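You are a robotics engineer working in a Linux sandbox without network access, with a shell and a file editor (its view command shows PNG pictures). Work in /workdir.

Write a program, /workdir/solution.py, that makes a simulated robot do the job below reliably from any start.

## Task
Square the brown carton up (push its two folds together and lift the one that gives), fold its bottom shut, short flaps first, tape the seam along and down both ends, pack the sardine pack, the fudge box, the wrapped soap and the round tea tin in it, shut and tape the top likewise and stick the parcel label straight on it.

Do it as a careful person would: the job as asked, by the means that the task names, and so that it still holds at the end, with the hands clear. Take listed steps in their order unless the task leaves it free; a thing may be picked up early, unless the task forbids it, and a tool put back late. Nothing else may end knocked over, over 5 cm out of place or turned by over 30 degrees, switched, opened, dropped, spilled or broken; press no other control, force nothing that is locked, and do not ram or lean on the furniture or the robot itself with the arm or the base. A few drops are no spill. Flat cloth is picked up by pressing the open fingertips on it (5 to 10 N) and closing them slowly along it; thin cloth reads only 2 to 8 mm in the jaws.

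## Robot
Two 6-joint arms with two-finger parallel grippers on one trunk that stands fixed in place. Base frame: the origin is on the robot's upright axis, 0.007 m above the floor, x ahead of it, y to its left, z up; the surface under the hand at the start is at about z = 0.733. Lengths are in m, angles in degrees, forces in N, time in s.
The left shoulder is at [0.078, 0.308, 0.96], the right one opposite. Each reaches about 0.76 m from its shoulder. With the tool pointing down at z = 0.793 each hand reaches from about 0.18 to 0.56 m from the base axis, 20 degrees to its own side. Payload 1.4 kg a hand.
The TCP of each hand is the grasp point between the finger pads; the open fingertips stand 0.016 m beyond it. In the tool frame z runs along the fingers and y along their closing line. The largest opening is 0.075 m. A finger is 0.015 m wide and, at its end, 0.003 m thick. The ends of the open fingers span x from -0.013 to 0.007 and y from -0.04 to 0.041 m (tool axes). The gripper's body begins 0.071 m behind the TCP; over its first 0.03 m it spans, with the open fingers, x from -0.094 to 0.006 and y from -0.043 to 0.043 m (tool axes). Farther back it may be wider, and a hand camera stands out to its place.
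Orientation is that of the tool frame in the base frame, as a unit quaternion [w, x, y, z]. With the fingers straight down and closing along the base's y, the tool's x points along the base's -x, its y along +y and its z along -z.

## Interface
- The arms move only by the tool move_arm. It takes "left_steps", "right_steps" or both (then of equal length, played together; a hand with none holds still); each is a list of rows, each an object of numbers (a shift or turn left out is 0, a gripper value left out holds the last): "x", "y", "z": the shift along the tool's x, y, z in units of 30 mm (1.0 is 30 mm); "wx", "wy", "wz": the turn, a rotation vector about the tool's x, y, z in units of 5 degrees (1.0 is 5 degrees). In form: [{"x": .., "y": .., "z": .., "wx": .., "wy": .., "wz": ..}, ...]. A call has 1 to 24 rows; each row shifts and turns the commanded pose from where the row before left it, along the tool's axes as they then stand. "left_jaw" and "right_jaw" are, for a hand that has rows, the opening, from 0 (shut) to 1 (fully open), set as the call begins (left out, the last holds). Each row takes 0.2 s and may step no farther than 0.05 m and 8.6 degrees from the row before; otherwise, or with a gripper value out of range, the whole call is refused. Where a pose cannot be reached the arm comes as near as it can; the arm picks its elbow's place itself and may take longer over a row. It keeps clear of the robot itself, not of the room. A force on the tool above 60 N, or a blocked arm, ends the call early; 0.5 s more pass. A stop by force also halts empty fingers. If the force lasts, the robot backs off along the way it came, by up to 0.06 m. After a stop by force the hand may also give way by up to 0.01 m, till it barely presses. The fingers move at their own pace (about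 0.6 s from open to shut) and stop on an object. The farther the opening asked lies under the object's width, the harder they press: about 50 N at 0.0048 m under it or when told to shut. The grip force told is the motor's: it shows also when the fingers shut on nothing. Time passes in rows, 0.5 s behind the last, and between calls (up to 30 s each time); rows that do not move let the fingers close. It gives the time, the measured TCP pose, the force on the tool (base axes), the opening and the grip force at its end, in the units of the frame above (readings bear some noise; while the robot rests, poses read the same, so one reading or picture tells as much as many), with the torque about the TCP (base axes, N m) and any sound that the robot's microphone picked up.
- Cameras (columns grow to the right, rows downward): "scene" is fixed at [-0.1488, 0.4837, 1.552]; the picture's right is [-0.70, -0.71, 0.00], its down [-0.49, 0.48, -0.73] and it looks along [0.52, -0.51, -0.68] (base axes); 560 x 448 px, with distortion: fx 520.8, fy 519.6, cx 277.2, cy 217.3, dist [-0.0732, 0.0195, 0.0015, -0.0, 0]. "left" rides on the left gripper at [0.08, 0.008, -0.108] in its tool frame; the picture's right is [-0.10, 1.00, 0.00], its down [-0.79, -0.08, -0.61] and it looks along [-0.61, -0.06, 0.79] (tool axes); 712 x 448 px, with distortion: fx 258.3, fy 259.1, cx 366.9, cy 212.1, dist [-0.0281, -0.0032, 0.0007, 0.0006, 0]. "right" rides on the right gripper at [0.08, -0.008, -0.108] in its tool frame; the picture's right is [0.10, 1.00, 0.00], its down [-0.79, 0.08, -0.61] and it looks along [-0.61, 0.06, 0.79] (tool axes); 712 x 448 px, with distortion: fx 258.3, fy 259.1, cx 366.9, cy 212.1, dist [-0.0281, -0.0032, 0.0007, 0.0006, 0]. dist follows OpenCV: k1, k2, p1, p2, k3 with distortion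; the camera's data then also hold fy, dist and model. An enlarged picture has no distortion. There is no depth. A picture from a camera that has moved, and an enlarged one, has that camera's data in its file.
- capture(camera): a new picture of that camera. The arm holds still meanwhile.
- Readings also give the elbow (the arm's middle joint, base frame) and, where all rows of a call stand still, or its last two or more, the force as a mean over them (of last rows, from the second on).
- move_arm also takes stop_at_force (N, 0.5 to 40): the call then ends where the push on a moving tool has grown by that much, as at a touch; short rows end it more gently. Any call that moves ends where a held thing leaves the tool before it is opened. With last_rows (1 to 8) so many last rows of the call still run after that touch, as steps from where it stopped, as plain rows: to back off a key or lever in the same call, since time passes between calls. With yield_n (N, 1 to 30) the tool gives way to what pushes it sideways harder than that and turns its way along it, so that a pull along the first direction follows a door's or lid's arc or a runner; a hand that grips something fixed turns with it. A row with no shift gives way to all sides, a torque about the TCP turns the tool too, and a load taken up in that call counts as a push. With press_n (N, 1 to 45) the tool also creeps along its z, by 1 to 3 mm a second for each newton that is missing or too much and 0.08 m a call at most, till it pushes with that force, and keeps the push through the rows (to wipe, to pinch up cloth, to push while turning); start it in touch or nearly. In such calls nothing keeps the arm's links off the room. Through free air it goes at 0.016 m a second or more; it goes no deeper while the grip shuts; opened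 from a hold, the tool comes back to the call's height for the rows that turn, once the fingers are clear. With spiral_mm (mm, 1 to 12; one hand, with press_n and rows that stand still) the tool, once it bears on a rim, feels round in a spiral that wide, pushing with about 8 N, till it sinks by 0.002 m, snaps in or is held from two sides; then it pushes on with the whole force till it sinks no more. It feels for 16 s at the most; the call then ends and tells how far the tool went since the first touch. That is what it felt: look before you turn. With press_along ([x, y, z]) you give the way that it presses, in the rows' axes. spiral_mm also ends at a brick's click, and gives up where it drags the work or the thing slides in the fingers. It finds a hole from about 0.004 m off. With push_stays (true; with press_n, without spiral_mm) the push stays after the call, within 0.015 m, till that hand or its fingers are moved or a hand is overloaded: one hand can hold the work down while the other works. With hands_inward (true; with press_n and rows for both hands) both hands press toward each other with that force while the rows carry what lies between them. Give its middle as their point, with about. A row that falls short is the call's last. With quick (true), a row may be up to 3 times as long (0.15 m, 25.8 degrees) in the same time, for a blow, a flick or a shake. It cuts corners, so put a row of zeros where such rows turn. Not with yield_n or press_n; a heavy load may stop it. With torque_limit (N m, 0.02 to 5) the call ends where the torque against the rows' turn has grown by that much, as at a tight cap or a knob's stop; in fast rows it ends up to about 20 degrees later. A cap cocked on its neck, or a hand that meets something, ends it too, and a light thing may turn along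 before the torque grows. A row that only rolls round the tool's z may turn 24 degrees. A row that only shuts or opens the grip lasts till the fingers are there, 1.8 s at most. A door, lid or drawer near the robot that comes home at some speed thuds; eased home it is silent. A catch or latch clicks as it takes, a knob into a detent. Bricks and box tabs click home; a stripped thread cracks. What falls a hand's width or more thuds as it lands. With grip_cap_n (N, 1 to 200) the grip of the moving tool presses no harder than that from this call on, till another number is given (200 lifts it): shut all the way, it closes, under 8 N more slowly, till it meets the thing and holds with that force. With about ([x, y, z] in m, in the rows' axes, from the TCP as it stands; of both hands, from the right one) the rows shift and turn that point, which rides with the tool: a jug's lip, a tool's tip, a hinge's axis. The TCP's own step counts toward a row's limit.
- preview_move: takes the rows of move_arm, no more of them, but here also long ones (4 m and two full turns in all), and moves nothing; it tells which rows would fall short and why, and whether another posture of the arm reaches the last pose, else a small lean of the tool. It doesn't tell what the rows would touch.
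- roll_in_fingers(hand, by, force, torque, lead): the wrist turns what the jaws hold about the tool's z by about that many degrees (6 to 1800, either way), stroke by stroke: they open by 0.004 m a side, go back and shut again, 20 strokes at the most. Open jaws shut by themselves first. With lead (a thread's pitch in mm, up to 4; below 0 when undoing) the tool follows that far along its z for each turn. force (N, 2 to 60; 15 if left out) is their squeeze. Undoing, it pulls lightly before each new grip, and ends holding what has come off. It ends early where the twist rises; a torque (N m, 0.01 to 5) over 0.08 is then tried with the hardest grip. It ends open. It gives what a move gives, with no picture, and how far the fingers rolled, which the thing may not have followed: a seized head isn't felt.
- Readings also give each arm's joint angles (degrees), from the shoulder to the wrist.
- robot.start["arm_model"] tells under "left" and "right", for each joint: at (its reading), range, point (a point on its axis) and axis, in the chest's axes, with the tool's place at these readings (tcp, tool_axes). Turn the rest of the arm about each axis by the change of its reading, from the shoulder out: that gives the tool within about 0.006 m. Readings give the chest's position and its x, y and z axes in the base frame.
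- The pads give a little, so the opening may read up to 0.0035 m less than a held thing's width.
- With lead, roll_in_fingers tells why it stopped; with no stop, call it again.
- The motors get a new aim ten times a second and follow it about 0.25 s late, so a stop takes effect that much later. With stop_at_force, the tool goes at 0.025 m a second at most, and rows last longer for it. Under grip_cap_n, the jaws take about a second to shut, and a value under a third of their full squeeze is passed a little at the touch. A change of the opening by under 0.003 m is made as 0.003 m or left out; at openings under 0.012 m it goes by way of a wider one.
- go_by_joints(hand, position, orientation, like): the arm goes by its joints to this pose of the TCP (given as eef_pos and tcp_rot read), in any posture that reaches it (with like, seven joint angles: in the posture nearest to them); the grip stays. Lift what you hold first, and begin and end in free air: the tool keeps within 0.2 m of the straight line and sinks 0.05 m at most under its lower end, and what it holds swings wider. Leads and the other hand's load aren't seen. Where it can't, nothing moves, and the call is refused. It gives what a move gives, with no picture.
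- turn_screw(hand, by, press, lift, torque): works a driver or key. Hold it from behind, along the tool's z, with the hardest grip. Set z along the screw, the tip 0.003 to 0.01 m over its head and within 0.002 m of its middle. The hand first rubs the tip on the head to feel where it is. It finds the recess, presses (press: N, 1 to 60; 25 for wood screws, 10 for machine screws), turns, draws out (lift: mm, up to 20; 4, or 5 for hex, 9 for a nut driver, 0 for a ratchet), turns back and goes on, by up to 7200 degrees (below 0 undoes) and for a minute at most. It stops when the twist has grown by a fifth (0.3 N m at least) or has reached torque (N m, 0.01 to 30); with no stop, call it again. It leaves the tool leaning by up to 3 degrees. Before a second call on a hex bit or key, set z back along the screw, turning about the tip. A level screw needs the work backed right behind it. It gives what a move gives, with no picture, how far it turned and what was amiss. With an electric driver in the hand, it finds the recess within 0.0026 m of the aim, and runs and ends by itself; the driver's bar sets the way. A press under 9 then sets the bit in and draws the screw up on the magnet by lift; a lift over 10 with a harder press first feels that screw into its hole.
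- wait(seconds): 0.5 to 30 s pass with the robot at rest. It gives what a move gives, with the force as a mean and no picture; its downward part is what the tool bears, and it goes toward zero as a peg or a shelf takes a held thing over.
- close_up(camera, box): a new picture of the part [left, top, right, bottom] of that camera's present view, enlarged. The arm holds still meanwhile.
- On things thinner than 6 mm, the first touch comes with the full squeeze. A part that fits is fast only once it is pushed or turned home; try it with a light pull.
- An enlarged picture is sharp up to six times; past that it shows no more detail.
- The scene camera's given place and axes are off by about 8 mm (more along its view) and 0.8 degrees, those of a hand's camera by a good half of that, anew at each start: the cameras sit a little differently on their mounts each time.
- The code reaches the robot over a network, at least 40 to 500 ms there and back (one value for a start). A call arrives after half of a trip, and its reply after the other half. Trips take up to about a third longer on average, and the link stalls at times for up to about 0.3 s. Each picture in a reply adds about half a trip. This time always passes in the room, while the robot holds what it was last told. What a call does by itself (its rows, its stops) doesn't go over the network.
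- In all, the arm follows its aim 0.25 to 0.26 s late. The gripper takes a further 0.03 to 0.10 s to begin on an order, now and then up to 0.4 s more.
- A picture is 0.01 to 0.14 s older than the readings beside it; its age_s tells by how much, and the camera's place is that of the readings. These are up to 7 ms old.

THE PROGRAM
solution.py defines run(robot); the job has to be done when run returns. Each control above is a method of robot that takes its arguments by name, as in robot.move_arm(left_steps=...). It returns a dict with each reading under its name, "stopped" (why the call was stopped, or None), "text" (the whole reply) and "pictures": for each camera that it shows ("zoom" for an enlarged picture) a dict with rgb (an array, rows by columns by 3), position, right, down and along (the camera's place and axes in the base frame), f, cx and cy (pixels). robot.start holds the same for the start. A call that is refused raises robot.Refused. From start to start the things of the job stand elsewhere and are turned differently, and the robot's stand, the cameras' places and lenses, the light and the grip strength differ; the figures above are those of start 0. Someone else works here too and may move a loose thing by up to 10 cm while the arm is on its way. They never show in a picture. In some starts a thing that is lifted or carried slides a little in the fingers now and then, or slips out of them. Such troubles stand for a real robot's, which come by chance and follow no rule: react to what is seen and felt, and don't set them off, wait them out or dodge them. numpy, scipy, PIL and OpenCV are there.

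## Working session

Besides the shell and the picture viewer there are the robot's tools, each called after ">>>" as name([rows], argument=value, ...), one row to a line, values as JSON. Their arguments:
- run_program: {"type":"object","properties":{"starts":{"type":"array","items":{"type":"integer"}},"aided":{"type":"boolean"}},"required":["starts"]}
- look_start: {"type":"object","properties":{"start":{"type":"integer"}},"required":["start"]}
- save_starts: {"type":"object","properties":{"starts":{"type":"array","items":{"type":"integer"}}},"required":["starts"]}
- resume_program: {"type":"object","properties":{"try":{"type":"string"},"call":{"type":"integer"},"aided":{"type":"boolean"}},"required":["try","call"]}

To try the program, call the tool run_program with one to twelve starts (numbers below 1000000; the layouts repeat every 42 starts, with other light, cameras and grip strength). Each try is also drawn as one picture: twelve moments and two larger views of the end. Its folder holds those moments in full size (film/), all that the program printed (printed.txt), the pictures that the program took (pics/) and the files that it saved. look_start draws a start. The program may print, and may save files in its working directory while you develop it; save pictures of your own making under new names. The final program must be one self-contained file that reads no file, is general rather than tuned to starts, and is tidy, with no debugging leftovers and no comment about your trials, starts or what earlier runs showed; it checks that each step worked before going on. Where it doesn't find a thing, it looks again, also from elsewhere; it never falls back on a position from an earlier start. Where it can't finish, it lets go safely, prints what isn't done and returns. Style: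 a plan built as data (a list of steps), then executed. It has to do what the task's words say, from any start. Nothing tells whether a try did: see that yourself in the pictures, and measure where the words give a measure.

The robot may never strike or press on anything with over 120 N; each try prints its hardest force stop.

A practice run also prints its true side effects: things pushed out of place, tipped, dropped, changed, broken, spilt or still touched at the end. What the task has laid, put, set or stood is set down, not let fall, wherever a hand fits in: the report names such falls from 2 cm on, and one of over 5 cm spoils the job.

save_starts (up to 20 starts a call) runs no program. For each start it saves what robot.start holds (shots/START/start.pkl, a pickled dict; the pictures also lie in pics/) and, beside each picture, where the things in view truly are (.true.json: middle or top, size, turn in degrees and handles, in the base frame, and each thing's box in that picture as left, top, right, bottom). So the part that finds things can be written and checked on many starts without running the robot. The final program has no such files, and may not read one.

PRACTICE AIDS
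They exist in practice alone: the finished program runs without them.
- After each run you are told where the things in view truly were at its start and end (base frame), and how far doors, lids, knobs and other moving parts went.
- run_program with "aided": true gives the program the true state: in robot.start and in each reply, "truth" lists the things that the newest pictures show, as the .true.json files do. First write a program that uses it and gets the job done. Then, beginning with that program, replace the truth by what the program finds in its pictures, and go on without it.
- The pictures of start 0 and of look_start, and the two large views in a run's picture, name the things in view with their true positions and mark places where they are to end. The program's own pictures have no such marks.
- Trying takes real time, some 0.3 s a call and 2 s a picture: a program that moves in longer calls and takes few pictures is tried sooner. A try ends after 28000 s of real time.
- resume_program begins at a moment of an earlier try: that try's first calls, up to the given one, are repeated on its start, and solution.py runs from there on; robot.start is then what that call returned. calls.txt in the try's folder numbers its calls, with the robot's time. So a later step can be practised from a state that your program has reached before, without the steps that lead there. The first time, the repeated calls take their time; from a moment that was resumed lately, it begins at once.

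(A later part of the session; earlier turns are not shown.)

```bash
cd /workdir; cat p/handler.py p/mover.py p/harness.py p/trace_dev.py
```

```text
from survey import *

# ---------------------------------------------------------------- keeping track of the things, picking and placing

FAIR, DOABLE = 3.0, 9.0
GUN_WEIGHT = 5.0


def ground(T, table):
    """The level frame on the table under a pose, with x along its heading."""
    return pose([*T[:2, 3], table], rot(Z, heading(T[:3, 0])))


def resting(carton, table):
    """The carton, let down or raised till it touches the table."""
    return carton._replace(pose=pose((table - corners(shape("carton", carton))[:, 2].min()) * Z) @ carton.pose)


def astray(name, one, other):
    """How far a thing in one state sticks out of where it is in the other."""
    first, second = (shape(name, thing) for thing in (one, other))
    points = np.concatenate([corners([s]) if s.sides == 4 else apply(s.pose, np.r_[np.eye(3), -np.eye(3)] * s.half) for s in first])
    return np.min([distance(points, solid) for solid in second], 0).max()


def cheapest_of(first_costs, plan, most=120):
    """Make plans in the order of their first costs for as long as that may pay. Gives the least sum of costs and its plan."""
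    best = np.inf, None
    for n in np.argsort(first_costs)[:most]:
        if first_costs[n] + 0.5 < best[0]:
            cost, made = plan(n)
            best = cheapest([best, (first_costs[n] + cost, made)])
    return best


class Handler(Surveyor):
    """Keeps track of the things, which may be moved meanwhile, and of what the hands hold."""

    @property
    def carton(self):
        return self.things["carton"]

    def find_near(self, name, views):
        """The best sighting of a loose thing where it was, or else round about."""
        thing, blockers = self.things[name], self.blockers(name)
        seen = refit(name, views, thing, blockers, form=np.full(len(thing.form), 0.02))
        if seen.score < 0.45:
            area = np.repeat(thing.pose[:2, 3], 2) + [-0.16, 0.16, -0.16, 0.16]
            ways = [way._replace(form=thing.form) for way in stances(name, self.table)]
            seen = max(seen, search(name, views, ways, area, blockers, lift=0.003, form=np.full(len(thing.form), 0.02)), key=lambda s: s.score + 0.08 * (s is seen))
        return seen

    def review(self):
        """Look over the bench, and note which of the loose things have been moved."""
        views = self.look()
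        for name in self.things.keys() & {"feeder", "tape gun", *GOODS}:
            seen = self.find_near(name, views)
            if seen.score > 0.45 and astray(name, seen.thing, self.things[name]) > 0.012:
                peek("seen", self, name, views, seen)  #D
                self.things[name] = seen.thing

    def hold(self, side, name, thing, grip):
        """From now on the thing, given in the tool's frame, rides with the hand."""
        self.things.pop(name, None)
        weight, middle = (GUN_WEIGHT, apply(thing.pose, GUN_MIDDLE)) if name == "tape gun" else (0.8 * (name in GOODS), TIP)
        self.load[side] = Load(balls_round(shape(name, thing), pose()), weight, middle, TIP, name, thing, grip)

    def check_held(self, side):
        """See that the hand still has its thing, and how that sits in the jaws by now."""
        load, hand = self.load[side], self.hand(side)
        if self.opening(side) < 0.012:
            raise Failed(f"the {load.name} slipped out of the jaws")

        def slid(v, frame=hand):
            return load.thing._replace(pose=frame @ nudge(v) @ load.thing.pose)

        views = self.look(around=corners(shape(load.name, slid(np.zeros(6)))))
        result = fit(views, lambda v: shape(load.name, slid(v)), np.zeros(6), [0.006, 0.002, 0.006, 0.02, 0.15, 0.02], self.blockers(), 0.006)
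        peek("fit", load.name, views, result.eyes, shape(load.name, slid(result.values)), result.match)  #D
        log("   held", load.name, result.match, result.count, mm(result.values[:3]), np.degrees(result.values[3:]).round(), peek("held", load.name, slid(result.values)))  #D
        if result.match > 0.4:
            self.hold(side, load.name, slid(result.values, pose()), load.grip @ inv(nudge(result.values)))

    def unload(self, side):
        load = self.load[side]
        if load.name:
            self.things[load.name] = load.thing._replace(pose=self.hand(side) @ load.thing.pose)
        self.load[side] = Load()

    def release(self, side, opening):
        """Ease the push off, so that the hand stays where it is, and open the jaws."""
        self.unload(side)
        self.bias[side] = np.zeros(6)
        self.play({side: np.array([self.joints(side)] * 2)})
        self.grip(side, opening)

    def make_way(self, choice):
        """Take the other hand away if it is near where this one is to go."""
        other, Q = OTHER[choice.side], self.arms[choice.side].inverse(choice.poses)[0]
        mine, theirs = (self.arms[side].balls(q, hand_parts(0)[2])[0].reshape(-1, 3) for side, q in ((choice.side, Q), (other, self.joints(other))))
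        if np.linalg.norm(mine[:, None] - theirs, axis=2).min() < 0.22:
            self.lookout(other, choice.poses[-1][:3, 3], 0.5, 0.42)

    def fit_carton(self, views, guess, play):
        """Fit the carton, and try other angles for each flap that doesn't show where it should."""
        options = dict(blockers=self.blockers("carton"), lift=0.002, tilt=1.0)
        seen = refit("carton", views, guess, form=play, **options)
        for n, hinge in enumerate(HINGES[1:], 1):
            if play[n] > 5 and seen.fit.proof[3 + n] < 0 and seen.score > SEEN:
                others = [refit("carton", views, bent(seen.thing, {hinge: a}), shift=0.003, twist=1, form=np.where(np.arange(9) == n, 15, 2),
                                spans=(20, 8, 4), **options) for a in range(0, 121, 24)]
                seen = max([seen] + others, key=lambda s: s.fit.proof.sum() + 3 * (s is seen))
        return seen

    def watch(self, *guesses, free=SIDES):
        """Look at the carton, and take the best fit from these guesses of its state. The free hands may move to see more."""
        guesses = guesses or [self.carton]
        middle = guesses[0].pose[:3, 3]
        play = np.array([8 if hinge == "corner" or ENDS[hinge[1]] * guesses[0].pose[2, 2] > -0.5 else 2 for hinge in HINGES])
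        for attempt in range(3):
            for side in free if attempt else ():
                self.lookout(side, middle, 0.3 + 0.12 * attempt, 0.3 - 0.1 * attempt)
            views = self.look(around=None if attempt else middle + 1.2 * (corners(shape("carton", guesses[0])) - middle))
            found = [self.fit_carton(views, guess, play) for guess in guesses]
            for guess in guesses if max(seen.score for seen in found) < 0.55 else ():
                way = guess._replace(pose=inv(ground(guess.pose, 0)) @ guess.pose)
                yaws = heading(guess.pose[:3, 0]) + np.arange(-80, 81, 10)
                for place in likely_places(views, shape("carton", way), np.repeat(middle[:2], 2) + [-0.2, 0.2, -0.2, 0.2], yaws, 3):
                    found.append(self.fit_carton(views, way._replace(pose=place @ way.pose), play))
            seen = max(found, key=lambda s: s.score)
            peek("seen", self, "carton", views, seen)  #D
            if seen.score > 0.5 - 0.05 * attempt:
                self.things["carton"] = seen.thing
                return seen.thing
        raise Failed("the carton is not as it should be")

    def find_carton(self):
        self.watch(*[bent(self.carton, {"corner": a}) for a in (2, 25, 50, 75, 100)])

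    def check_still(self, carton, within=0.012):
        """With the hands about to touch it: see that the carton is where it was."""
        far, turned = gap(self.watch(carton, free=()).pose, carton.pose)
        if far > within or turned > 5:
            raise Failed("the carton was moved")

    def step_back(self, *sides):
        for side in sides or SIDES:
            self.lookout(side, self.carton.pose[:3, 3])

    def back_off(self):
        """After a mishap: let go of the carton, if a hand has it, and take both hands away."""
        self.restart()
        for side in SIDES:
            try:
                if not self.load[side].weight and 0.001 < self.opening(side) < 0.03:
                    self.grip(side, 0.04)
                self.move({side: self.drawn_back(side, self.hand(side), 0.05)}, 0.08)
            except Failed as failure:
                print(f"While backing off: {failure}.")
        for side in SIDES + SIDES[:1]:
            try:
                self.lookout(side, self.carton.pose[:3, 3] if "carton" in self.things else np.array([0.45, -0.2, self.table]))
            except Failed as failure:
                print(f"While backing off: {failure}.")

    def crowding(self, places, solids, others, room, overhang):
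        """What it costs to move solids by each of these poses: for nearness to the others and to the rim of the free table."""
        balls = balls_round(solids, pose())
        centres = carry(places, balls)
        near = np.min([(distance(centres, solid) - balls[:, 3]).min(-1) for solid in others], 0)
        outward = unit(np.roll(self.free, -1, 0) - self.free)[:, ::-1] * [1, -1]
        beyond = (centres[..., :2] @ outward.T - (outward * self.free).sum(1)).max((-1, -2))
        return 6 * np.maximum(0, 1 - near / room) ** 2 + 20 * (near < 0) + (np.maximum(0, beyond) / overhang) ** 2

    def come_to(self, choices, openings=(0.0, 0.0)):
        """Take each hand through free air to the first pose of its choice, and settle it there."""
        for choice in choices:
            if choice.cost > DOABLE:
                raise Failed(f"the {choice.side} hand lacks reach or room")
        for choice, opening in zip(choices, openings):
            self.go(choice.side, choice.poses[0], opening)
        self.creep({choice.side: choice.poses[0] for choice in choices}, tries=2)
from handler import *

# ---------------------------------------------------------------- picking and placing the goods

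SOFT_GRIP = 5

# Where the jaws take the gun's handle, in the gun's frame.
GUN_HOLD = pose([-0.186, 0.031, 0])

# A thing to be moved: the grips that will do and the level frames where it may end, each with their costs, and the height to come from.
Errand = namedtuple("Errand", "name grips prefer goals costs rise")


def level_frames(name, thing):
    """Frames where a thing is held, with z up and y along a way in which the jaws may close on it; and its half sizes in them."""
    if name == "tape gun":
        return (thing.pose @ GUN_HOLD)[None], np.array([0.06, 0.011, 0.029])
    solid = shape(name, thing)[0]
    up = int(np.abs(solid.pose[2, :3]).argmax())
    across, along = sorted(set(range(3)) - {up}, key=lambda k: solid.half[k])
    yaws = np.arange(0, 360, 20) if solid.sides > 4 and up == 2 else heading(solid.pose[:3, along]) + np.array([0, 180])
    return pose(solid.pose[:3, 3], rot(Z, yaws)), solid.half[[along, across, up]]


def grips_on(half):
    """Tool poses in the level frame of a thing with these half sizes, and what each costs."""
    tilt, off = grid(range(-48, 49, 6), (0, -0.25, 0.25) if half[0] > 0.03 else [0]).T
    turns = rot(Y, 180 + tilt)
    height = np.maximum(half[2] - 0.022, 0.005 - half[2] + 0.008 * np.abs(turns[:, 2]).sum(1))
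    return tip_at(np.outer(off * half[0], X) + np.outer(height, Z) + 0.008 * turns[:, :, 2], turns), (tilt / 45) ** 2 + np.abs(off)


class Mover(Handler):
    """Moves the goods from place to place."""

    def close_look(self, side, name):
        """Find a thing afresh in a hand's camera and the scene's. Gives whether it lies about where it was."""
        thing = self.things[name]
        views = self.look((side, "scene"), corners(shape(name, thing)).mean(0) + 0.15 * grid((-1, 1), (-1, 1), [0]))
        seen = self.find_near(name, views)
        peek("seen", self, name, views, seen)  #D
        if seen.score < SEEN:
            self.things[name] = self.hunt(name)
            return False
        slip = offset(views[0].eye, seen.fit.eyes[0])
        near = apply(views[0].eye @ inv(nudge(0.6 * slip)) @ inv(views[0].eye), seen.thing.pose[:3, 3])
        self.things[name] = seen.thing._replace(pose=pose(np.r_[near[:2], seen.thing.pose[2, 3]], seen.thing.pose[:3, :3]))
        return astray(name, thing, seen.thing) < 0.012

    def pick_plan(self, side, errand):
        """The best way for a hand to take a thing so that it can also put it at one of the goals, if there are any."""
        name, grips, prefer = errand[:3]
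        frames, half = level_frames(name, self.things[name])
        if errand.goals is not None:
            pairs = (errand.goals @ grips[:, None]).reshape(-1, 4, 4)
            placing = self.rate(side, self.put_stages(errand, pairs, 2 * half[1]), np.add.outer(prefer, errand.costs).ravel(), 0, 3)
            prefer = np.minimum(placing.reshape(len(grips), -1).min(1), 99)
        lean, twist = grid((0, -9, 9), (0, -8, 8) if name == "tape gun" else [0]).T
        leans = pose(np.outer(0.0006 * np.abs(lean), Z), rot(Z, twist) @ rot(X, lean))
        poses = ((frames @ leans[:, None]).reshape(-1, 4, 4) @ grips[:, None]).reshape(-1, 4, 4)
        prefer = np.add.outer(prefer, np.repeat(np.abs(lean) / 6 + np.abs(twist) / 10, len(frames))).ravel()
        opening = min(OPEN, 2 * half[1] + 0.024)
        choice = self.choose(side, [Stage(pose(0.045 * Z) @ poses @ pose(-0.025 * Z), opening, self.solids()), Stage(poses, opening, self.solids(name))], prefer)
        return choice.cost, choice, grips[choice.index // (len(leans) * len(frames))], frames[choice.index % len(frames)], opening

    def put_stages(self, errand, poses, width):
        return [Stage(pose(up * Z) @ poses, width + 0.012, self.solids(errand.name)) for up in (errand.rise, errand.rise / 2, 0)]

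    def take(self, errand, sides=SIDES):
        """Pick a thing up with the hand that is best for the errand. Gives that hand."""
        name = errand.name
        for _ in range(4):
            cost, choice, grip, frame, opening = cheapest(self.pick_plan(side, errand) for side in sides)
            log("   pick", name, why(choice))  #D
            side = choice.side
            self.make_way(choice)
            self.come_to([choice], [opening])
            if self.close_look(side, name):
                break
        else:
            raise Failed(f"the {name} does not stay where it was seen")
        frames, half = level_frames(name, self.things[name])
        found = frames[gap(frames, frame)[1].argmin()]
        goal = found @ inv(frame) @ choice.poses[1]
        self.creep({side: pose(0.034 * Z) @ goal}, 0.002, 2, speed=0.08)
        if not self.creep({side: goal}, 0.003, 2, 4, speed=0.035) and np.linalg.norm(self.lag(side)) > 0.008:
            raise Failed(f"the fingers met something on their way to the {name}")
        if abs(self.grip(side, 0, SOFT_GRIP if name in GOODS else 200) - 2 * half[1]) > 0.011:
            raise Failed(f"the jaws missed the {name}")
        log("   gripped", mm(self.opening(side)), mm(2 * half[1]), self.reply[side + "_gripper_force"])  #D
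        self.hold(side, name, self.things[name]._replace(pose=inv(found @ grip) @ self.things[name].pose), grip)
        self.move({side: self.drawn_back(side, goal, 0.07)}, 0.06)
        self.check_held(side)
        return side

    def put_plan(self, side, errand):
        return self.choose(side, self.put_stages(errand, errand.goals @ self.load[side].grip, self.opening(side)), errand.costs)

    def put(self, side, errand):
        """Set what the hand holds down at the best of the errand's goals."""
        choice, width = self.put_plan(side, errand), self.opening(side)
        log("   put", errand.name, why(choice), mm(errand.goals[choice.index][:3, 3]))  #D
        self.make_way(choice)
        self.come_to([choice], [None])
        self.creep({side: [choice.poses[1], pose(0.018 * Z) @ choice.poses[2]]}, 0.003, 2, 4, speed=0.08)
        self.move({side: choice.poses[2]}, GENTLY, push={side: -2.5 * Z})
        log("   landed", mm(self.lag(side)), self.effort(side).round())  #D
        if self.lag(side)[2] < -0.017:
            self.move({side: choice.poses[1::-1]}, 0.08)
            raise Failed(f"the {errand.name} met something before it was down")
        self.release(side, width + 0.013)
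        self.move({side: choice.poses[1::-1]}, 0.08, grip_cap_n=200)

    def free_spots(self, name, thing, keep_off=(), handy=1.0):
        """Level frames for a thing on the table, and what each costs for lack of room and for being far from the right arm."""
        half = level_frames(name, thing)[1]
        x, y, yaw = grid(np.arange(0.2, 0.6, 0.025), np.arange(-0.6, 0.45, 0.025), range(0, 180, 45)).T
        spots = pose(np.c_[x, y, np.full(len(x), self.table + half[2])], rot(Z, yaw))
        left, right = (np.hypot(x - SHOULDER[side][0], y - SHOULDER[side][1]) for side in SIDES)
        own = left if thing.pose[1, 3] > -0.1 else right
        cost = self.crowding(spots, [Solid(pose(), half)], self.solids(name) + list(keep_off), 0.055, 0.01) + 2 * np.hypot(x - thing.pose[0, 3], y - thing.pose[1, 3])
        cost += handy * np.clip((right - 0.42) / 0.04, 0, 1.5) ** 2 + (np.maximum(0, np.abs(own - 0.34) - 0.1) / 0.03) ** 2 + (np.maximum(0, 0.28 - x) / 0.03) ** 2
        best = np.argsort(cost)[:30]
        return np.concatenate([spots[best], spots[best] @ turn(Z, 180)]), np.tile(cost[best] - cost.min(), 2)

    def shift_aside(self, name, keep_off=(), handy=1.0):
        thing = self.things[name]
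        errand = Errand(name, *grips_on(level_frames(name, thing)[1]), *self.free_spots(name, thing, keep_off, handy), 0.06)
        side = self.take(errand)
        self.put(side, errand)
        self.close_look(side, name)

    def make_room(self, zone, *keep_off):
        """Move the goods that reach into a solid out of it."""
        for name in GOODS:
            balls = balls_round(shape(name, self.things[name]), pose())
            if (distance(balls[:, :3], zone) < balls[:, 3]).any():
                self.shift_aside(name, [solid._replace(half=np.subtract(solid.half, 0.02)) for solid in (zone, *keep_off)])
                self.step_back()
"""development harness: logging, truth comparison, overlays, checkpoints for resume"""
import os,glob,pickle,time,json,traceback
import trace_dev
from models import *
from PIL import Image
TRUE={'tape gun':'blue tape gun','tea tin':'round tea tin','feeder':'parcel label','label':'parcel label','leaflet':'carton leaflet'}
class H: n=0; T={}; job=None; t0=time.time(); c0=time.process_time(); k=0; pics=True; shots=[]
def write(s):
    with open('log.txt','a') as f: print(H.n,s,file=f)
def note(r):
    for t in r.get('truth',[]): H.T[t['name'].replace('brown carton ','')]=dict(t,n=H.n)
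def on_call(rig,name,r):
    H.n+=1; note(r)
    ex=[l[:150] for l in r['text'].split('\n') if l and not l.startswith(('time','stops so far','stopped in','left_','right_','chest','taken','heard')) and 'joints allow' not in l and 'times; it has' not in l]
    if (ex and name!='close_up') or r['stopped']: log('  call',name,r['stopped'],ex)
    for k,p in r.get('pictures',{}).items():
        with open(f'shot{H.n:03d}.pkl','wb') as f: pickle.dump(dict(pic=p,last={a:b for a,b in (r if 'left_eef_pos' in r else rig.reply).items() if a!='pictures'},T=H.T,trim=rig.trim),f)
def true_carton(T=None):
    T=T or H.T; ws=[(T[w+' wall']['n'],T[w+' wall']['now'] if w!='back' else 180-T[w+' wall']['now']) for w in ('left','right','back') if w+' wall' in T]
    if not ws: return None
    form=np.array([max(ws)[1]]+[T.get(f'{w} {e} flap',{'now':0})['now'] for w,e in HINGES[1:]]); A=[];B=[];n=[]
    for k,s in carton_plates(Thing(pose(),form)).items():
        name='brown carton' if k=='front' else k+' wall' if isinstance(k,str) else f'{k[0]} {k[1]} flap'
        if name in T: A.append(s.pose[:3,3]);B.append(T[name]['centre']);n.append(T[name]['n'])
    m=np.array(n)>=sorted(n)[-3]; A=np.array(A)[m];B=np.array(B)[m]
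    R=Rotation.align_vectors(B-B.mean(0),A-A.mean(0))[0].as_matrix()
    return Thing(pose(B.mean(0)-R@A.mean(0),R),form)
def true_thing(name):
    if name=='carton': return true_carton()
    t=H.T.get(TRUE.get(name,name))
    if t is None or name=='leaflet': return None
    T=pose(t['centre'],rot(Z,t['yaw']+90*(name in('feeder','label'))))
    return Thing(T@pose([.1405,-.0495,0]) if name=='tape gun' else T,[t['size'][0]/2/GOODS[name][1][0]] if name in GOODS else [])
def say_carton(c): B=c.pose; return (mm(B[:3,3]-[0,0,H.job.table]),'yaw',round(heading(B[:3,0])),'roll',round(math.degrees(math.atan2(B[2,1],B[2,2]))),'pitch',round(math.degrees(math.asin(B[2,0]))),'c',round(c.form[0]),'top',np.round(c.form[1:5]),'bot',np.round(c.form[5:]))
def truth(tag='',name='carton'):
    t=true_thing(name)
    if t is None: return log('   ',tag) if tag else None
    log('   ',tag,'TRUE',*(say_carton(t) if name=='carton' else (name,mm(t.pose[:3,3]-[0,0,H.job.table]),round(heading(t.pose[:3,0])),'tilt',H.T[TRUE.get(name,name)].get('tilt'))))
def draw(view,eye,solids):
    img=view.rgb.copy(); img[view.clear<0.5]=img[view.clear<0.5]*[1,1,0.8]+[0,0,35]
    P,o,w,inner=outline(view,eye,solids,TRUNK[:1],0.008)
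    for (u,v),i in zip(view.project(P,eye),inner): cv2.circle(img,(int(u*16),int(v*16)),12,(255,255,0) if i else (0,255,0),-1,cv2.LINE_AA,4)
    return img,len(P)
def on_fit(name,views,eyes,solids,score):
    if not H.pics: return
    I=[draw(v,e,solids) for v,e in zip(views,eyes)]
    if len(I)>3: I=sorted(I,key=lambda i:-i[1])[:3]
    h=max(i[0].shape[0] for i in I); img=np.hstack([np.pad(i[0],((0,h-i[0].shape[0]),(0,0),(0,0))) for i in I]); H.k+=1
    cv2.putText(img,f'{H.n} {name} {score:.2f}',(5,25),0,0.8,(255,255,255),2); Image.fromarray(img).save(f'o{H.n:03d}_{H.k:03d}_{name.replace(" ","")}.jpg',quality=90)
def on_seen(job,name,views,seen):
    on_fit(name,views,seen.fit.eyes,shape(name,seen.thing),seen.score); t=true_thing(name); s=seen.thing; e=()
    if t is not None:
        dy=wrap(heading(s.pose[:3,0])-heading(t.pose[:3,0]),180 if name in GOODS else 360)*(name!='tea tin')
        e=('ERR',mm(s.pose[:3,3]-t.pose[:3,3]),round(dy,1),np.round(np.array(s.form)-t.form,2 if name in GOODS else 0))
    log('  seen',name,'%.2f/%.2f'%(seen.score,seen.fit.match),seen.fit.count,*(say_carton(s) if name=='carton' else (mm(s.pose[:3,3]-[0,0,job.table]),round(heading(s.pose[:3,0])))),*e)
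def on_held(name,thing):
    t=H.T.get(TRUE.get(name,name))
    if t is None or H.n-t['n']>3: return ''
    if name!='tape gun': return 'ERR',mm(thing.pose[:3,3]-t['centre'])
    G=thing.pose; e=apply(G,[-.1405,.0495,0])-t['centre']; e2=apply(G,[-.234,.0326,0])-t.get('handles',[[0,0,0]])[0]
    return 'ERR',mm(e),'roller',mm(2.5*e-1.5*e2)
def key(r): return np.r_[r['time'],r['left_joint angles'],r['right_joint angles']]
def checkpoint(job,index,label=''):
    d={k:v for k,v in job.__dict__.items() if k!='robot'}; d['reply']={k:v for k,v in job.reply.items() if k!='pictures'}
    with open(f'ck{H.n:04d}.pkl','wb') as f: pickle.dump(key(job.reply),f); pickle.dump((d,index,H.n,H.T),f)
    log('STEP',index,label,'| sim',round(job.reply['time']),'wall',round(time.time()-H.t0),'cpu',round(time.process_time()-H.c0))
def restore(job):
    H.job=job; trace_dev.hooks.update(log=write,call=on_call,fit=on_fit,seen=on_seen,truth=truth,held=on_held,checkpoint=checkpoint); r=job.robot.start; index=0; name=''
    if r['time']>0:
        fs=sorted(glob.glob('/workdir/runs/*_'+os.getcwd().split('_')[-1]+'/ck????.pkl'))[::-1]
        e=[np.abs(pickle.load(open(f,'rb'))-key(r)).sum() for f in fs]; name=fs[int(np.argmin(e))],min(e)
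        with open(name[0],'rb') as f: pickle.load(f); d,index,H.n,H.T=pickle.load(f)
        job.__dict__.update(d)
    note(r); log('begin',time.strftime('%X'),name); return index
def begin(cls,robot):
    if robot.start['time']>0: job=cls.__new__(cls); job.robot=robot
    else: job=cls(robot)
    return job,restore(job)
"""development-only tracing (lines that use it end in #D and are stripped by build.py)"""
import numpy as np
np.set_printoptions(precision=3, suppress=True, linewidth=200)
hooks={}
def _f(a):
    if isinstance(a,(float,np.floating)): return '%.3g'%a
    if isinstance(a,np.ndarray): return '['+' '.join('%.3g'%round(float(v),3) for v in a.ravel())+']'
    if isinstance(a,(list,tuple)): return '('+' '.join(_f(v) for v in a)+')'
    if isinstance(a,dict): return ' '.join(f'{k}:{_f(v)}' for k,v in a.items())
    return str(a)
def log(*a):
    s=' '.join(_f(v) for v in a)
    if 'log' in hooks: hooks['log'](s)
    else: print(s)
def mm(v): return (np.asarray(v,float)*1000).round()
def peek(what,*a,**k):
    if what in hooks: return hooks[what](*a,**k)
WHYS={}
def why(*cs,over=2.5): return [WHYS.get(c.cost) if c.cost>over else (c.side[0],round(c.cost,1)) for c in cs if c]
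```

```bash
cd /workdir; cat p/closer.py p/taper.py p/models.py
```

```text
from former import *

# ---------------------------------------------------------------- folding the flaps shut

# What it takes at a fingertip to fold a short flap and a long one.
FLAP_FORCES = 4.5, 7.0

# The middle of the fingers' slanting backs, in the tool frame.
BACKS = np.array([-0.048, 0, -0.0235])


def spring_back(most):
    """The angle at which a flap comes to rest after it was folded this far."""
    return 0.66 * (most - 12)


def seam_frame(carton):
    """A level frame in the middle of the upper end's shut face, with x along the seam towards the robot's left."""
    along = unit(carton.pose[:3, 0] * [1, 1, 0])
    middle = np.mean([carton_plates(carton)[wall].pose[:3, 3] for wall in WALLS], 0) + (HEIGHT / 2 + CARD) * Z
    return pose(middle, axes(Z, along * np.sign(along @ [-0.5, 0.87, 0])))


def touching(plate, points, turns):
    """Tool poses with the shut tips at points on a plate, backed off till the hand just touches it; and by how far."""
    balls, poses = np.vstack(hand_parts(0)), tip_at(apply(plate.pose, points), turns)
    local = carry(inv(plate.pose) @ poses, balls)
    over = (np.abs(local[..., 0]) < plate.half[0] + 0.004) & (np.abs(local[..., 2]) < plate.half[2] + 0.006)
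    back = np.where(over, plate.half[1] + balls[:, 3] - local[..., 1], 0).max(-1)
    return pose(back[..., None] * plate.pose[:3, 1]) @ poses, back


class Closer(Former):
    """Folds an end of the carton shut."""

    def stroke(self, side, hinge, cartons, turns, spots, prefer, others):
        """The best way for a hand to come to a flap and push it through the carton's states, while the other arm takes these postures.

        Of the turns, one is picked for the stroke's second half, and then another to begin with."""
        plates = [carton_plates(carton) for carton in cartons]
        flaps, solids, count = [P.pop(hinge) for P in plates], self.solids("carton"), len(cartons)

        def stages_for(numbers, runs, spots):
            poses, backs = zip(*[touching(flaps[n], spots, R) for n, R in zip(numbers, runs)])
            stages = [Stage(P, 0, solids, list(plates[n].values()), other=others[n]) for n, P in zip(numbers, poses)]
            return stages, (np.array(backs) ** 2).mean(0) / 0.015 ** 2

        stages, cost = stages_for(range(count // 2 + 1, count), [turns] * count, spots)
        best = self.choose(side, stages, prefer + cost).index
        swing = logm(turns[best].T @ turns)
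        near = np.flatnonzero((np.linalg.norm(swing, axis=1) < 1) & (spots == spots[best]).all(1))
        shares = np.clip(1.2 - 1.2 * np.arange(count) / (count // 2 + 1), 0, 1)
        stages, cost = stages_for(range(count), [turns[best] @ expm(share * swing[near]) for share in shares], spots[best])
        outward = flaps[0].pose[:3, 1]
        coming = [Stage(pose(0.03 * outward + 0.05 * Z) @ stages[0].poses, 0, solids + shape("carton", cartons[0]), other=others[0]),
                  stages[0]._replace(poses=pose(0.015 * outward) @ stages[0].poses)]
        return self.choose(side, coming + stages, 0.5 * (prefer[near] + prefer[best]) + cost + (swing[near] ** 2).sum(1))

    def short_strokes(self, carton, end, most):
        """The hands push the short flaps towards each other at their middles, which leaves the carton square and in place."""
        along, plates = seam_frame(carton)[:3, 0], carton_plates(carton)
        hinges = [(wall, end) for wall in sorted(SHORT, key=lambda wall: -plates[wall].pose[:3, 3] @ along)]
        cartons = [bent(carton, dict(zip(hinges, pair))) for pair in np.linspace([angle(carton, hinge) for hinge in hinges], most, 9)]
        choices, others, spots = [], [None] * 9, np.tile((0.06 - FLAP / 2) * Z, (len(ANY_TURN), 1))
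        for side, hinge in zip(SIDES, hinges):
            choices.append(self.stroke(side, hinge, cartons, ANY_TURN, spots, np.zeros(len(spots)), others))
            others = self.arms[side].inverse(choices[-1].poses[2:])[0]
        return hinges, cartons, choices

    def bridge(self, carton, end, wall):
        """The right hand's way to hold both short flaps down with its fingers' slanting backs, clear of this wall's flap."""
        S = seam_frame(carton)
        aside = -carton_plates(carton)[wall].pose[:3, 1]
        yaw, twist, off = grid((0, 180), range(-16, 17, 4), (0.02, 0.026, 0.032)).T
        turns = S[:3, :3] @ rot(Z, yaw + twist) @ rot(Y, 225)
        down = pose(S[:3, 3] + off[:, None] * aside - 0.005 * Z - turns @ BACKS, turns)
        held = carton_plates(bent(carton, {(wall, end): 50}))
        stages = [Stage(pose(0.1 * Z) @ down, 0, self.solids()), Stage(down, 0, self.solids("carton"), [held[w, end] for w in LONG])]
        return self.choose("right", stages, (twist / 25) ** 2)

    def long_strokes(self, carton, end, walls, bridged):
        """The left hand folds the first of these walls' flaps and the right one the other. Gives the cost, too."""
        hinges, along = [(wall, end) for wall in walls], seam_frame(carton)[:3, 0]
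        carton = bent(carton, {(wall, end): 90 for wall in SHORT})
        start = np.array([angle(carton, hinge) for hinge in hinges])
        angles, bridge, others = np.linspace(start, 91, 6), None, [None] * 6
        if bridged:
            bridge, half = self.bridge(carton, end, walls[0]), [max(50, start[0]), start[1]]
            angles = np.r_[np.linspace(start, half, 4), np.linspace(half, 91, 6)[1:]]
            others = [self.arms["right"].inverse(bridge.poses[1])[0]] * 4 + others
        cartons, choices = [bent(carton, dict(zip(hinges, pair))) for pair in angles], []
        for side, hinge in zip(SIDES, hinges):
            turns, off = np.tile(ANY_TURN, (2, 1, 1)), np.repeat([0.006, 0.025], len(ANY_TURN))
            spots = np.outer(off * SIGN[side] * np.sign(carton_plates(carton)[hinge].pose[:3, 0] @ along), X) + (0.064 - FLAP / 2) * Z
            prefer = 8 * np.maximum(0, 0.45 + SIGN[side] * turns[:, :, 2] @ along) ** 2 + (20 if bridged else 100) * (off - 0.006)
            choices.append(self.stroke(side, hinge, cartons if side == "left" else cartons[-6:], turns, spots, prefer, others))
            others = self.arms[side].inverse(choices[-1].poses[-6:])[0]
        return sum(choice.cost for choice in choices + [bridge] * bridged), hinges, cartons, choices, bridge

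    def push_flaps(self, hinges, cartons, ways):
        """Take the hands along their ways, a pose for each state of the carton, and push as hard as their flaps need."""
        hinges, force = dict(zip(ways, hinges)), FLAP_FORCES[hinges[0][0] in LONG]
        self.move({side: way[0] for side, way in ways.items()}, 0.06, push=self.push)
        for n, carton in enumerate(cartons):
            inward = {side: -carton_plates(carton)[hinge].pose[:3, 1] for side, hinge in hinges.items()}
            self.creep({side: way[n] for side, way in ways.items()}, 0.004, 1 + 2 * (carton is cartons[-1]), 6, speed=0.06,
                       push={side: force * (1 if n else 0.5) * inward[side] for side in ways})
            self.things["carton"] = bent(self.carton, {hinge: max(spring_back(angle(carton, hinge)), angle(self.carton, hinge)) for hinge in hinges.values()})
            if n % 2 == (len(cartons) - 1) % 2:  #D
                self.shoot("scene", corners(shape("carton", carton)))  #D
                peek("truth", ([round(angle(carton, h)) for h in hinges.values()], force, [(mm(self.lag(k)), self.effort(k).round()) for k in ways]))  #D
            behind = np.mean([self.lag(side) @ inward[side] for side in ways])
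            force = np.clip(force + 200 * behind * (n > 0), 2, 11)
            if behind > 0.025:
                self.move({side: way[n::-1] for side, way in ways.items()})
                raise Failed("a flap does not give")

    def crease_short(self, attempt):
        """Bend the short bottom flaps in between the long ones, held in the jaws: a push on them would flatten the carton again."""
        for hinge in ((wall, "bottom") for wall in SHORT):
            carton = self.watch()
            if angle(carton, hinge) < 24:
                cartons = [bent(carton, {hinge: a}) for a in (angle(carton, hinge), 25, 42, 57, 33)]
                choice = cheapest(self.pinch_for(side, hinge, cartons) for side in SIDES)
                log("   crease", why(choice))  #D
                self.make_way(choice)
                self.pinch(carton, [choice])
                self.creep({choice.side: choice.poses[2:5]}, 0.003, 2, 4, speed=0.07, push={choice.side: -Z})
                self.wait(5)
                self.shoot("scene")  #D
                peek("truth", (mm(self.lag(choice.side)), self.effort(choice.side).round()))  #D
                self.move({choice.side: choice.poses[5]}, 0.07)
                self.things["carton"] = cartons[-1]
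                self.let_go([choice])
        if flap_angles(self.watch(), SHORT, "bottom").min() < 22:
            raise Failed("a short flap did not stay bent")

    def fold_short(self, attempt, end):
        """Fold the short flaps in, and on beyond shut, so that they spring back as little as may be."""
        carton = self.watch()
        most, enough = (147 + 5 * min(attempt, 2), 85) if end == "bottom" else (122, 55)
        if flap_angles(carton, SHORT, end).min() < enough:
            hinges, cartons, choices = self.short_strokes(carton, end, most)
            log("   short", why(*choices))  #D
            self.come_to(choices)
            self.check_still(carton)
            self.move({c.side: c.poses[1] for c in choices})
            self.push_flaps(hinges, cartons, {c.side: c.poses[2:] for c in choices})
            back = [n for n, c in enumerate(cartons, 2) if angle(c, hinges[0]) > 90][::-1]
            self.move({c.side: [*c.poses[back], self.drawn_back(c.side, c.poses[back[-1]], 0.11)] for c in choices})
            self.step_back()
            if flap_angles(self.watch(), SHORT, end).min() < enough - 2 * attempt:
                raise Failed("the short flaps sprang back too far")

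    def fold_long(self, attempt, end):
        """Fold the long flaps over the short ones, which are held down meanwhile if they stand up."""
        carton = self.watch()
        if flap_angles(carton, LONG, end).min() < 44:
            bridged = bool(end == "top" and flap_angles(carton, LONG, end).max() < 40)
            _, hinges, cartons, (left, right), bridge = cheapest(self.long_strokes(carton, end, walls, bridged) for walls in (LONG, LONG[::-1]))
            log("   long", hinges, why(left, right, bridge))  #D
            self.come_to([left, bridge or right])
            self.move({c.side: c.poses[1] for c in (left, right)[:2 - bridged]})
            if bridged:
                self.creep({"right": bridge.poses[1]}, speed=0.07, push={"right": -5 * Z})
                self.push_flaps(hinges, cartons[:4], {"left": left.poses[2:6]})
                self.move({"right": bridge.poses[0]})
                self.things["carton"] = cartons[3]
                self.come_to([right])
                self.move({"right": right.poses[1]})
            self.push_flaps(hinges, cartons[-6:], {c.side: c.poses[-6:] for c in (left, right)})
            self.wait(10)
            self.move({c.side: c.poses[-2:-4:-1] for c in (left, right)}, 0.04)
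            self.move({c.side: pose(0.05 * Z + 0.015 * carton_plates(carton)[wall].pose[:3, 1]) @ c.poses[-3] for c, (wall, _) in zip((left, right), hinges)})
            self.things["carton"] = bent(self.carton, {hinge: 56 for hinge in hinges})
            self.step_back()
            if flap_angles(self.watch(), LONG, end).min() < 44:
                raise Failed("the long flaps sprang back too far")
from closer import *

# ---------------------------------------------------------------- taping

# The roller's way: along the seam and above it, the gun's backward lean, and the push along the seam and upward.
END = LENGTH / 2 + CARD / 2 + ROLLER
TAPE_WAY = np.array([(-END - 0.05, -0.03, 12, 0, 0), (-END - 0.004, -0.07, 12, 0, 0), (-END, -0.07, 12, 5.5, 0), (-END, -0.005, 12, 5.5, 0),
                     (-END, -0.003, 12, 2, 0), (-END + 0.004, 0.009, 14, 1.5, -1), (-END + 0.014, ROLLER, 16, 0.7, -6), (0.01, ROLLER, 16, 0.7, -6),
                     (END - 0.03, ROLLER, -28, 0.7, -6), (END - 0.017, ROLLER, -33, 0.3, -5), (END - 0.004, 0.009, -40, -1, -1),
                     (END, -0.007, -45, -2, 0), (END, -0.007, -45, -5.5, 0), (END, -0.07, -45, -5.5, 0), (END + 0.004, -0.07, -45, 0, 0),
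                     (END + 0.06, -0.02, -45, 0, 0)])
HANDOVER = 7


def gun_poses(S, way):
    return S @ pose(way[:, :1] * X + way[:, 1:2] * Z, rot(Y, -way[:, 2]) @ axes(Y, -Z))


def gun_grips(for_taping):
    """Tool poses on the gun's handle, and what each costs. For taping, the hand's camera has to be over the roll."""
    tilt, ahead = (grid(range(14, 30, 3), [1]) if for_taping else grid(range(-5, 36, 5), (1, -1))).T
    return pose(-0.004 * Z, rot(Y, -tilt) @ axes(-Z, ahead[:, None] * X)), ((tilt - 20) / (9 if for_taping else 40)) ** 2


class Taper(Closer):
    """Tapes a seam with the gun in the right hand, while the left one holds the carton."""

    def gun_places(self, steps):
        """Level frames for the gun, shifted and turned about its roll from where it belongs, and what each costs for lack of room."""
        gun = self.home["tape gun"]
        roll = apply(gun.pose, ROLL)
        places = pose(roll + steps * [1, 1, 0], rot(Z, steps[:, 2])) @ pose(-roll)
        return places @ gun.pose @ GUN_HOLD, self.crowding(places, shape("tape gun", gun), self.solids("tape gun"), 0.03, 0.03)

    def take_gun(self):
        """Take the gun for taping. If the wrist cannot do so where it lies, lay it more handily first."""
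        errand = Errand("tape gun", *gun_grips(True), None, None, None)
        if self.pick_plan("right", errand)[0] > FAIR:
            steps = grid(np.arange(-0.12, 0.05, 0.02), np.arange(0, 0.13, 0.02), range(-10, 51, 10))
            goals, costs = self.gun_places(steps)
            costs += self.rate("right", [Stage(goals @ errand.grips[2], OPEN, self.solids("tape gun"))], stay=0) + np.linalg.norm(steps / [0.15, 0.15, 90], axis=1)
            best = np.argsort(costs)[:20]
            aside = Errand("tape gun", *gun_grips(False), goals[best], costs[best] - costs.min(), 0.06)
            self.put(self.take(aside, ["right"]), aside)
        self.take(errand, ["right"])

    def return_gun(self, attempt):
        """Lay the gun back where it belongs; by way of another grip, if the wrist cannot do so with this one."""
        steps = grid(np.arange(-0.12, 0.05, 0.01), np.arange(-0.02, 0.13, 0.01), range(-15, 51, 5))
        goals, costs = self.gun_places(steps)
        amiss = np.linalg.norm(steps / [0.028, 0.028, 17], axis=1)
        near = Errand("tape gun", *gun_grips(False), goals, costs - costs.min() + np.minimum(amiss, 1) ** 2 + 2 * (amiss > 1) + 0.1 * amiss, 0.06)
        if self.load["right"].name:
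            self.check_held("right")
            self.put("right", near)
            self.close_look("right", "tape gun")
        for again in (True, False):
            far, turned = gap(*(gun.pose @ pose(GUN_MIDDLE) for gun in (self.things["tape gun"], self.home["tape gun"])))
            log("   gun is off by", mm(far), turned)  #D
            if far < 0.035 and turned < 21:
                return
            if again:
                home = near._replace(goals=goals[amiss < 1], costs=amiss[amiss < 1] ** 2)
                self.put(self.take(home, ["right"]), home)
                self.close_look("right", "tape gun")
        raise Failed("the tape gun is not back in its place")

    def tape_plan(self, carton, end, grip):
        """The right hand's way with the gun, and the left hand's two holds: first on both long flaps, then beside the seam."""
        S, solids = seam_frame(carton), self.solids("carton", "tape gun")
        shut = shape("carton", bent(carton, {(wall, end): 90 for wall in WALLS}))
        guns = gun_poses(S, TAPE_WAY)
        held = balls_round(shape("tape gun", Thing(pose())), grip)
        way = self.choose("right", [Stage(gun @ grip, 0.022, solids, held=held) for gun in guns], stay=0)
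        passing = [(shape("tape gun", Thing(gun)), q) for gun, q in zip(guns, self.arms["right"].inverse(way.poses)[0])]
        along, tilt, flip = grid((0.065, 0.08), range(-10, 61, 5), (0, 180)).T
        first = S @ tip_at(np.outer(along, X), rot(Y, 180 + tilt) @ rot(Z, flip))
        spots = np.repeat(grid((0.1, 0.06, 0.0), (-0.07, 0.07), [0]), len(ANY_TURN), 0)
        second = tip_on(apply(S, spots), np.tile(ANY_TURN, (6, 1, 1)), Z)
        holds = []
        for poses, opening, moments, prefer in ((first, OPEN, passing[HANDOVER:HANDOVER + 1], ((tilt - 25) / 40) ** 2 + 10 * (along - 0.065)),
                                                (second, 0, passing[HANDOVER::2], 2 * (1 + second[:, 2, 2]) ** 2 + 3 * spots[:, 0])):
            stages = [Stage(pose((0.03 + 0.6 * opening) * Z) @ poses, opening, solids + moments[0][0], other=moments[0][1])]
            holds.append(self.choose("left", stages + [Stage(poses, opening, solids + gun, shut, other=q) for gun, q in moments], prefer))
        return way, *holds

    def roll(self, S, way):
        """Run the roller along a part of its way. Gives how often the tape was heard to pay out."""
        grip, self.sounds = inv(self.load["right"].thing.pose), ""
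        for start, goal in zip(way, way[1:]):
            for step in np.linspace(start, goal, int(np.linalg.norm((goal - start)[:2]) / 0.017) + 2)[1:]:
                push, heard = S[:3, :3] @ (step[3] * X + step[4] * Z), len(self.sounds)
                self.creep({"right": gun_poses(S, step[None]) @ grip}, 0.005, 2, 4, {"right": unit(push)}, speed=0.04, push={"right": push})
                log("     roll", mm(step[:2]), mm(apply(inv(S), self.point("right"))), (self.effort("right") @ S[:3, :3]).round(), self.sounds[heard:].replace("heard: ", ""))  #D
                if self.opening("right") < 0.012:
                    raise Failed("the tape gun slipped out of the jaws")
        return self.sounds.count("rip")

    def tape(self, attempt, end):
        """Press the long flaps shut, and lay tape up one end of the carton, along the seam and down the other end."""
        if not self.load["right"].name:
            self.take_gun()
        for _ in range(2):
            way, first, second = self.tape_plan(self.watch(free=["left"]), end, inv(self.load["right"].thing.pose))
            log("   tape", why(way, first, second))  #D
            self.come_to([way, first], (None, OPEN))
            self.check_held("right")
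        self.move({"left": pose(0.035 * Z) @ first.poses[1]}, 0.05)
        self.creep({"left": first.poses[1]}, 0.005, 2, loose={"left": Z}, speed=GENTLY, push={"left": -20 * Z})
        carton = self.watch(bent(self.carton, {(wall, end): 90 for wall in WALLS}), free=())
        S = seam_frame(carton)
        self.load["right"] = self.load["right"]._replace(point=self.load["right"].thing.pose[:3, 3])
        rips = self.roll(S, TAPE_WAY[:HANDOVER + 1])
        self.move({"left": first.poses[1::-1]}, 0.05)
        self.come_to([second])
        self.creep({"left": second.poses[1]}, 0.004, 2, loose={"left": Z}, speed=0.035)
        self.move({"left": second.poses[1]}, rest=3, push={"left": -20 * Z})
        S = seam_frame(self.watch(free=()))
        rips += self.roll(S, TAPE_WAY[HANDOVER:])
        log("   rips", rips)  #D
        self.load["right"] = self.load["right"]._replace(point=TIP)
        self.move({"left": second.poses[1::-1]}, 0.05)
        self.move({"right": self.drawn_back("right", self.hand("right"), 0.06)})
        self.step_back("left")
        self.watch(free=["left"])
from sight import *

# ---------------------------------------------------------------- the things' shapes

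# A thing's form is the list of values that its shape takes besides its pose.
Thing = namedtuple("Thing", "pose form", defaults=((),))

# The carton's frame rides on its front wall: origin in the middle of the squared carton, x along the seam,
# z towards its top. Its form is the corner's angle and those of its eight flaps, inward from straight.
LENGTH, WIDTH, HEIGHT, FLAP, CARD = 0.244, 0.174, 0.101, 0.085, 0.004
WALLS = ("left", "back", "right", "front")
SHORT, LONG = WALLS[::2], WALLS[1::2]
ENDS = {"top": 1, "bottom": -1}
HINGES = ["corner"] + [(wall, end) for end in ENDS for wall in WALLS]

# Colour, usual half sizes and number of sides.
GOODS = {"sardine pack": ("yellow", (0.052, 0.028, 0.0135), 4), "fudge box": ("purple", (0.05, 0.024, 0.018), 4),
         "wrapped soap": ("pink", (0.0385, 0.0245, 0.014), 4), "tea tin": ("green", (0.0255, 0.0255, 0.0195), 24)}

# The tape gun's frame: origin in the roller, x away from the handle, y towards the roll.
ROLL, HANDLE, GUN_MIDDLE, ROLLER = np.array([-0.1073, 0.0578, 0.002]), np.array([-0.23, 0.031, 0]), np.array([-0.115, 0.045, 0]), 0.013

# The label's frame: x from its free end towards the feeder's back.
LABEL, FEEDER_HEIGHT = (0.057, 0.038, 0.0003), 0.0745


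def carton_plates(carton):
    """Walls and flaps, each with x along the crease, y outward and z away from the middle or the crease."""
    B, form = carton
    turns = rot(Z, np.array([-form[0], 0, 180 - form[0], 180]))
    along, across = (LENGTH - CARD) * X / 2, (WIDTH - CARD) * turns[2, :, 0] / 2
    walls = B @ pose(np.array([along, across, -along, -across]) + across - (WIDTH - CARD) * Y / 2, turns) @ pose(CARD / 2 * Y)
    halves, rims = np.tile([WIDTH - CARD, LENGTH - CARD], 2) / 2, np.tile([HEIGHT / 2 - 0.0035, HEIGHT / 2], 2)
    plates = {wall: Solid(W, (half, CARD / 2, rim), "card") for wall, W, half, rim in zip(WALLS, walls, halves, rims)}
    for (end, s), angles in zip(ENDS.items(), np.reshape(form[1:], (2, 4))):
        poses = walls @ np.diag([s, 1, s, 1]) @ pose(rims[:, None] * Z, rot(X, angles)) @ pose(FLAP / 2 * Z)
        plates.update({(wall, end): Solid(F, (half - 0.002, CARD / 2, FLAP / 2), "card") for wall, F, half in zip(WALLS, poses, halves)})
    return plates


def angle(carton, hinge):
    return carton.form[HINGES.index(hinge)]


def flap_angles(carton, walls, end):
    return np.array([angle(carton, (wall, end)) for wall in walls])


def bent(carton, angles):
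    """The carton with other angles at some hinges."""
    return carton._replace(form=np.array([angles.get(hinge, now) for hinge, now in zip(HINGES, carton.form)], float))


def shape(name, thing):
    """The solids that make up a thing."""
    if name == "carton":
        return list(carton_plates(thing).values())
    if name in GOODS:
        colour, half, sides = GOODS[name]
        return [Solid(thing.pose @ pose((thing.form[0] - 1) * half[2] * Z), np.multiply(half, thing.form[0]), colour, sides)]
    return moved(thing.pose, {
        "tape gun": [Solid(pose(ROLL), (0.053, 0.053, 0.024), "orange", 24), Solid(pose(ROLL), (0.0355, 0.0355, 0.026), "blue", 24),
                     Solid(pose(HANDLE), (0.0635, 0.011, 0.014), "blue"), Solid(pose([-0.022, 0.008, 0]), (0.035, 0.018, 0.027))],
        "feeder": [Solid(pose(), LABEL, "white"), Solid(pose([0.0305, 0, -0.038]), (0.053, 0.059, 0.0365), "dark")],
        "label": [Solid(pose(), LABEL, "white")],
        "leaflet": [Solid(turn(Y, 29.5) @ pose(0.152 * Z), (0.001, 0.212, 0.152), "white"),
                    Solid(turn(Y, 29.5) @ pose([0.045, 0, 0.14]), (0.04, 0.19, 0.13))]}[name])


def stances(name, table):
    """The ways in which a thing may lie on the table, at the base frame's axis."""
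    if name == "carton":
        return [Thing(pose((table + (WIDTH + CARD) / 2) * Z, rot(X, 90)), np.array([2.0] + [0] * 8))]
    if name in GOODS:
        half = GOODS[name][1]
        return [Thing(pose((table + half[k]) * Z, R), np.ones(1)) for k, R in ((2, np.eye(3)), (1, rot(X, 90)), (0, rot(Y, 90)))]
    return [Thing(pose((table + {"tape gun": 0.029, "feeder": FEEDER_HEIGHT, "leaflet": -0.007}[name]) * Z))]


Sighting = namedtuple("Sighting", "thing score spread fit")


def refit(name, views, thing, blockers=(), shift=0.015, twist=6.0, lift=0.001, tilt=0.2, form=None, **options):
    """Fit a thing to the views, starting from where it is thought to be."""
    def placed(v):
        return Thing(pose(thing.pose[:3, 3] + v[:3], expm(np.radians(v[3:6])) @ thing.pose[:3, :3]), v[6:])

    form = np.full(len(thing.form), 0.05) if form is None else form
    spacing = {"carton": 0.012, "leaflet": 0.025}.get(name, 0.006)
    result = fit(views, lambda v: shape(name, placed(v)), np.r_[np.zeros(6), thing.form],
                 np.r_[shift, shift, lift, tilt, tilt, twist, form], blockers, spacing, **options)
    found = placed(result.values)
    score = result.match * min(1, result.count / 30) * min(1, coverage(views, result.eyes, shape(name, found), blockers) / 0.7)
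    return Sighting(found, score, result.spread, result)


def search(name, views, ways, area, blockers=(), **options):
    """The best sighting of a thing anywhere in the area."""
    yaws = np.arange(0, 180, 15) if name in GOODS else np.arange(-50, 51, 10) if name == "feeder" else np.arange(0, 360, 10)
    found = []
    for rank, way in enumerate(ways):
        for place in likely_places(views, shape(name, way), area, yaws, 2 if rank else 4):
            seen = refit(name, views, way._replace(pose=place @ way.pose), blockers, **{"twist": 10, **options})
            found.append((seen.score - 0.08 * (rank > 0), seen))
    return max(found, key=lambda f: f[0])[1]


def search_leaflet(views, table, behind, blockers):
    """The best sighting of the leaflet's stand, which faces the robot from behind the given point."""
    way = stances("leaflet", table)[0].pose
    places = [pose([behind[0] + x, behind[1] + y, 0], rot(Z, yaw)) for x, y, yaw in grid((0.15, 0.23, 0.31, 0.39), (-0.1, 0, 0.1), (-16, 0, 16))]
    return max((refit("leaflet", views, Thing(place @ way), blockers, 0.05, 12, 0.004, spans=(45, 20, 10, 5)) for place in places),
               key=lambda seen: seen.score)
```

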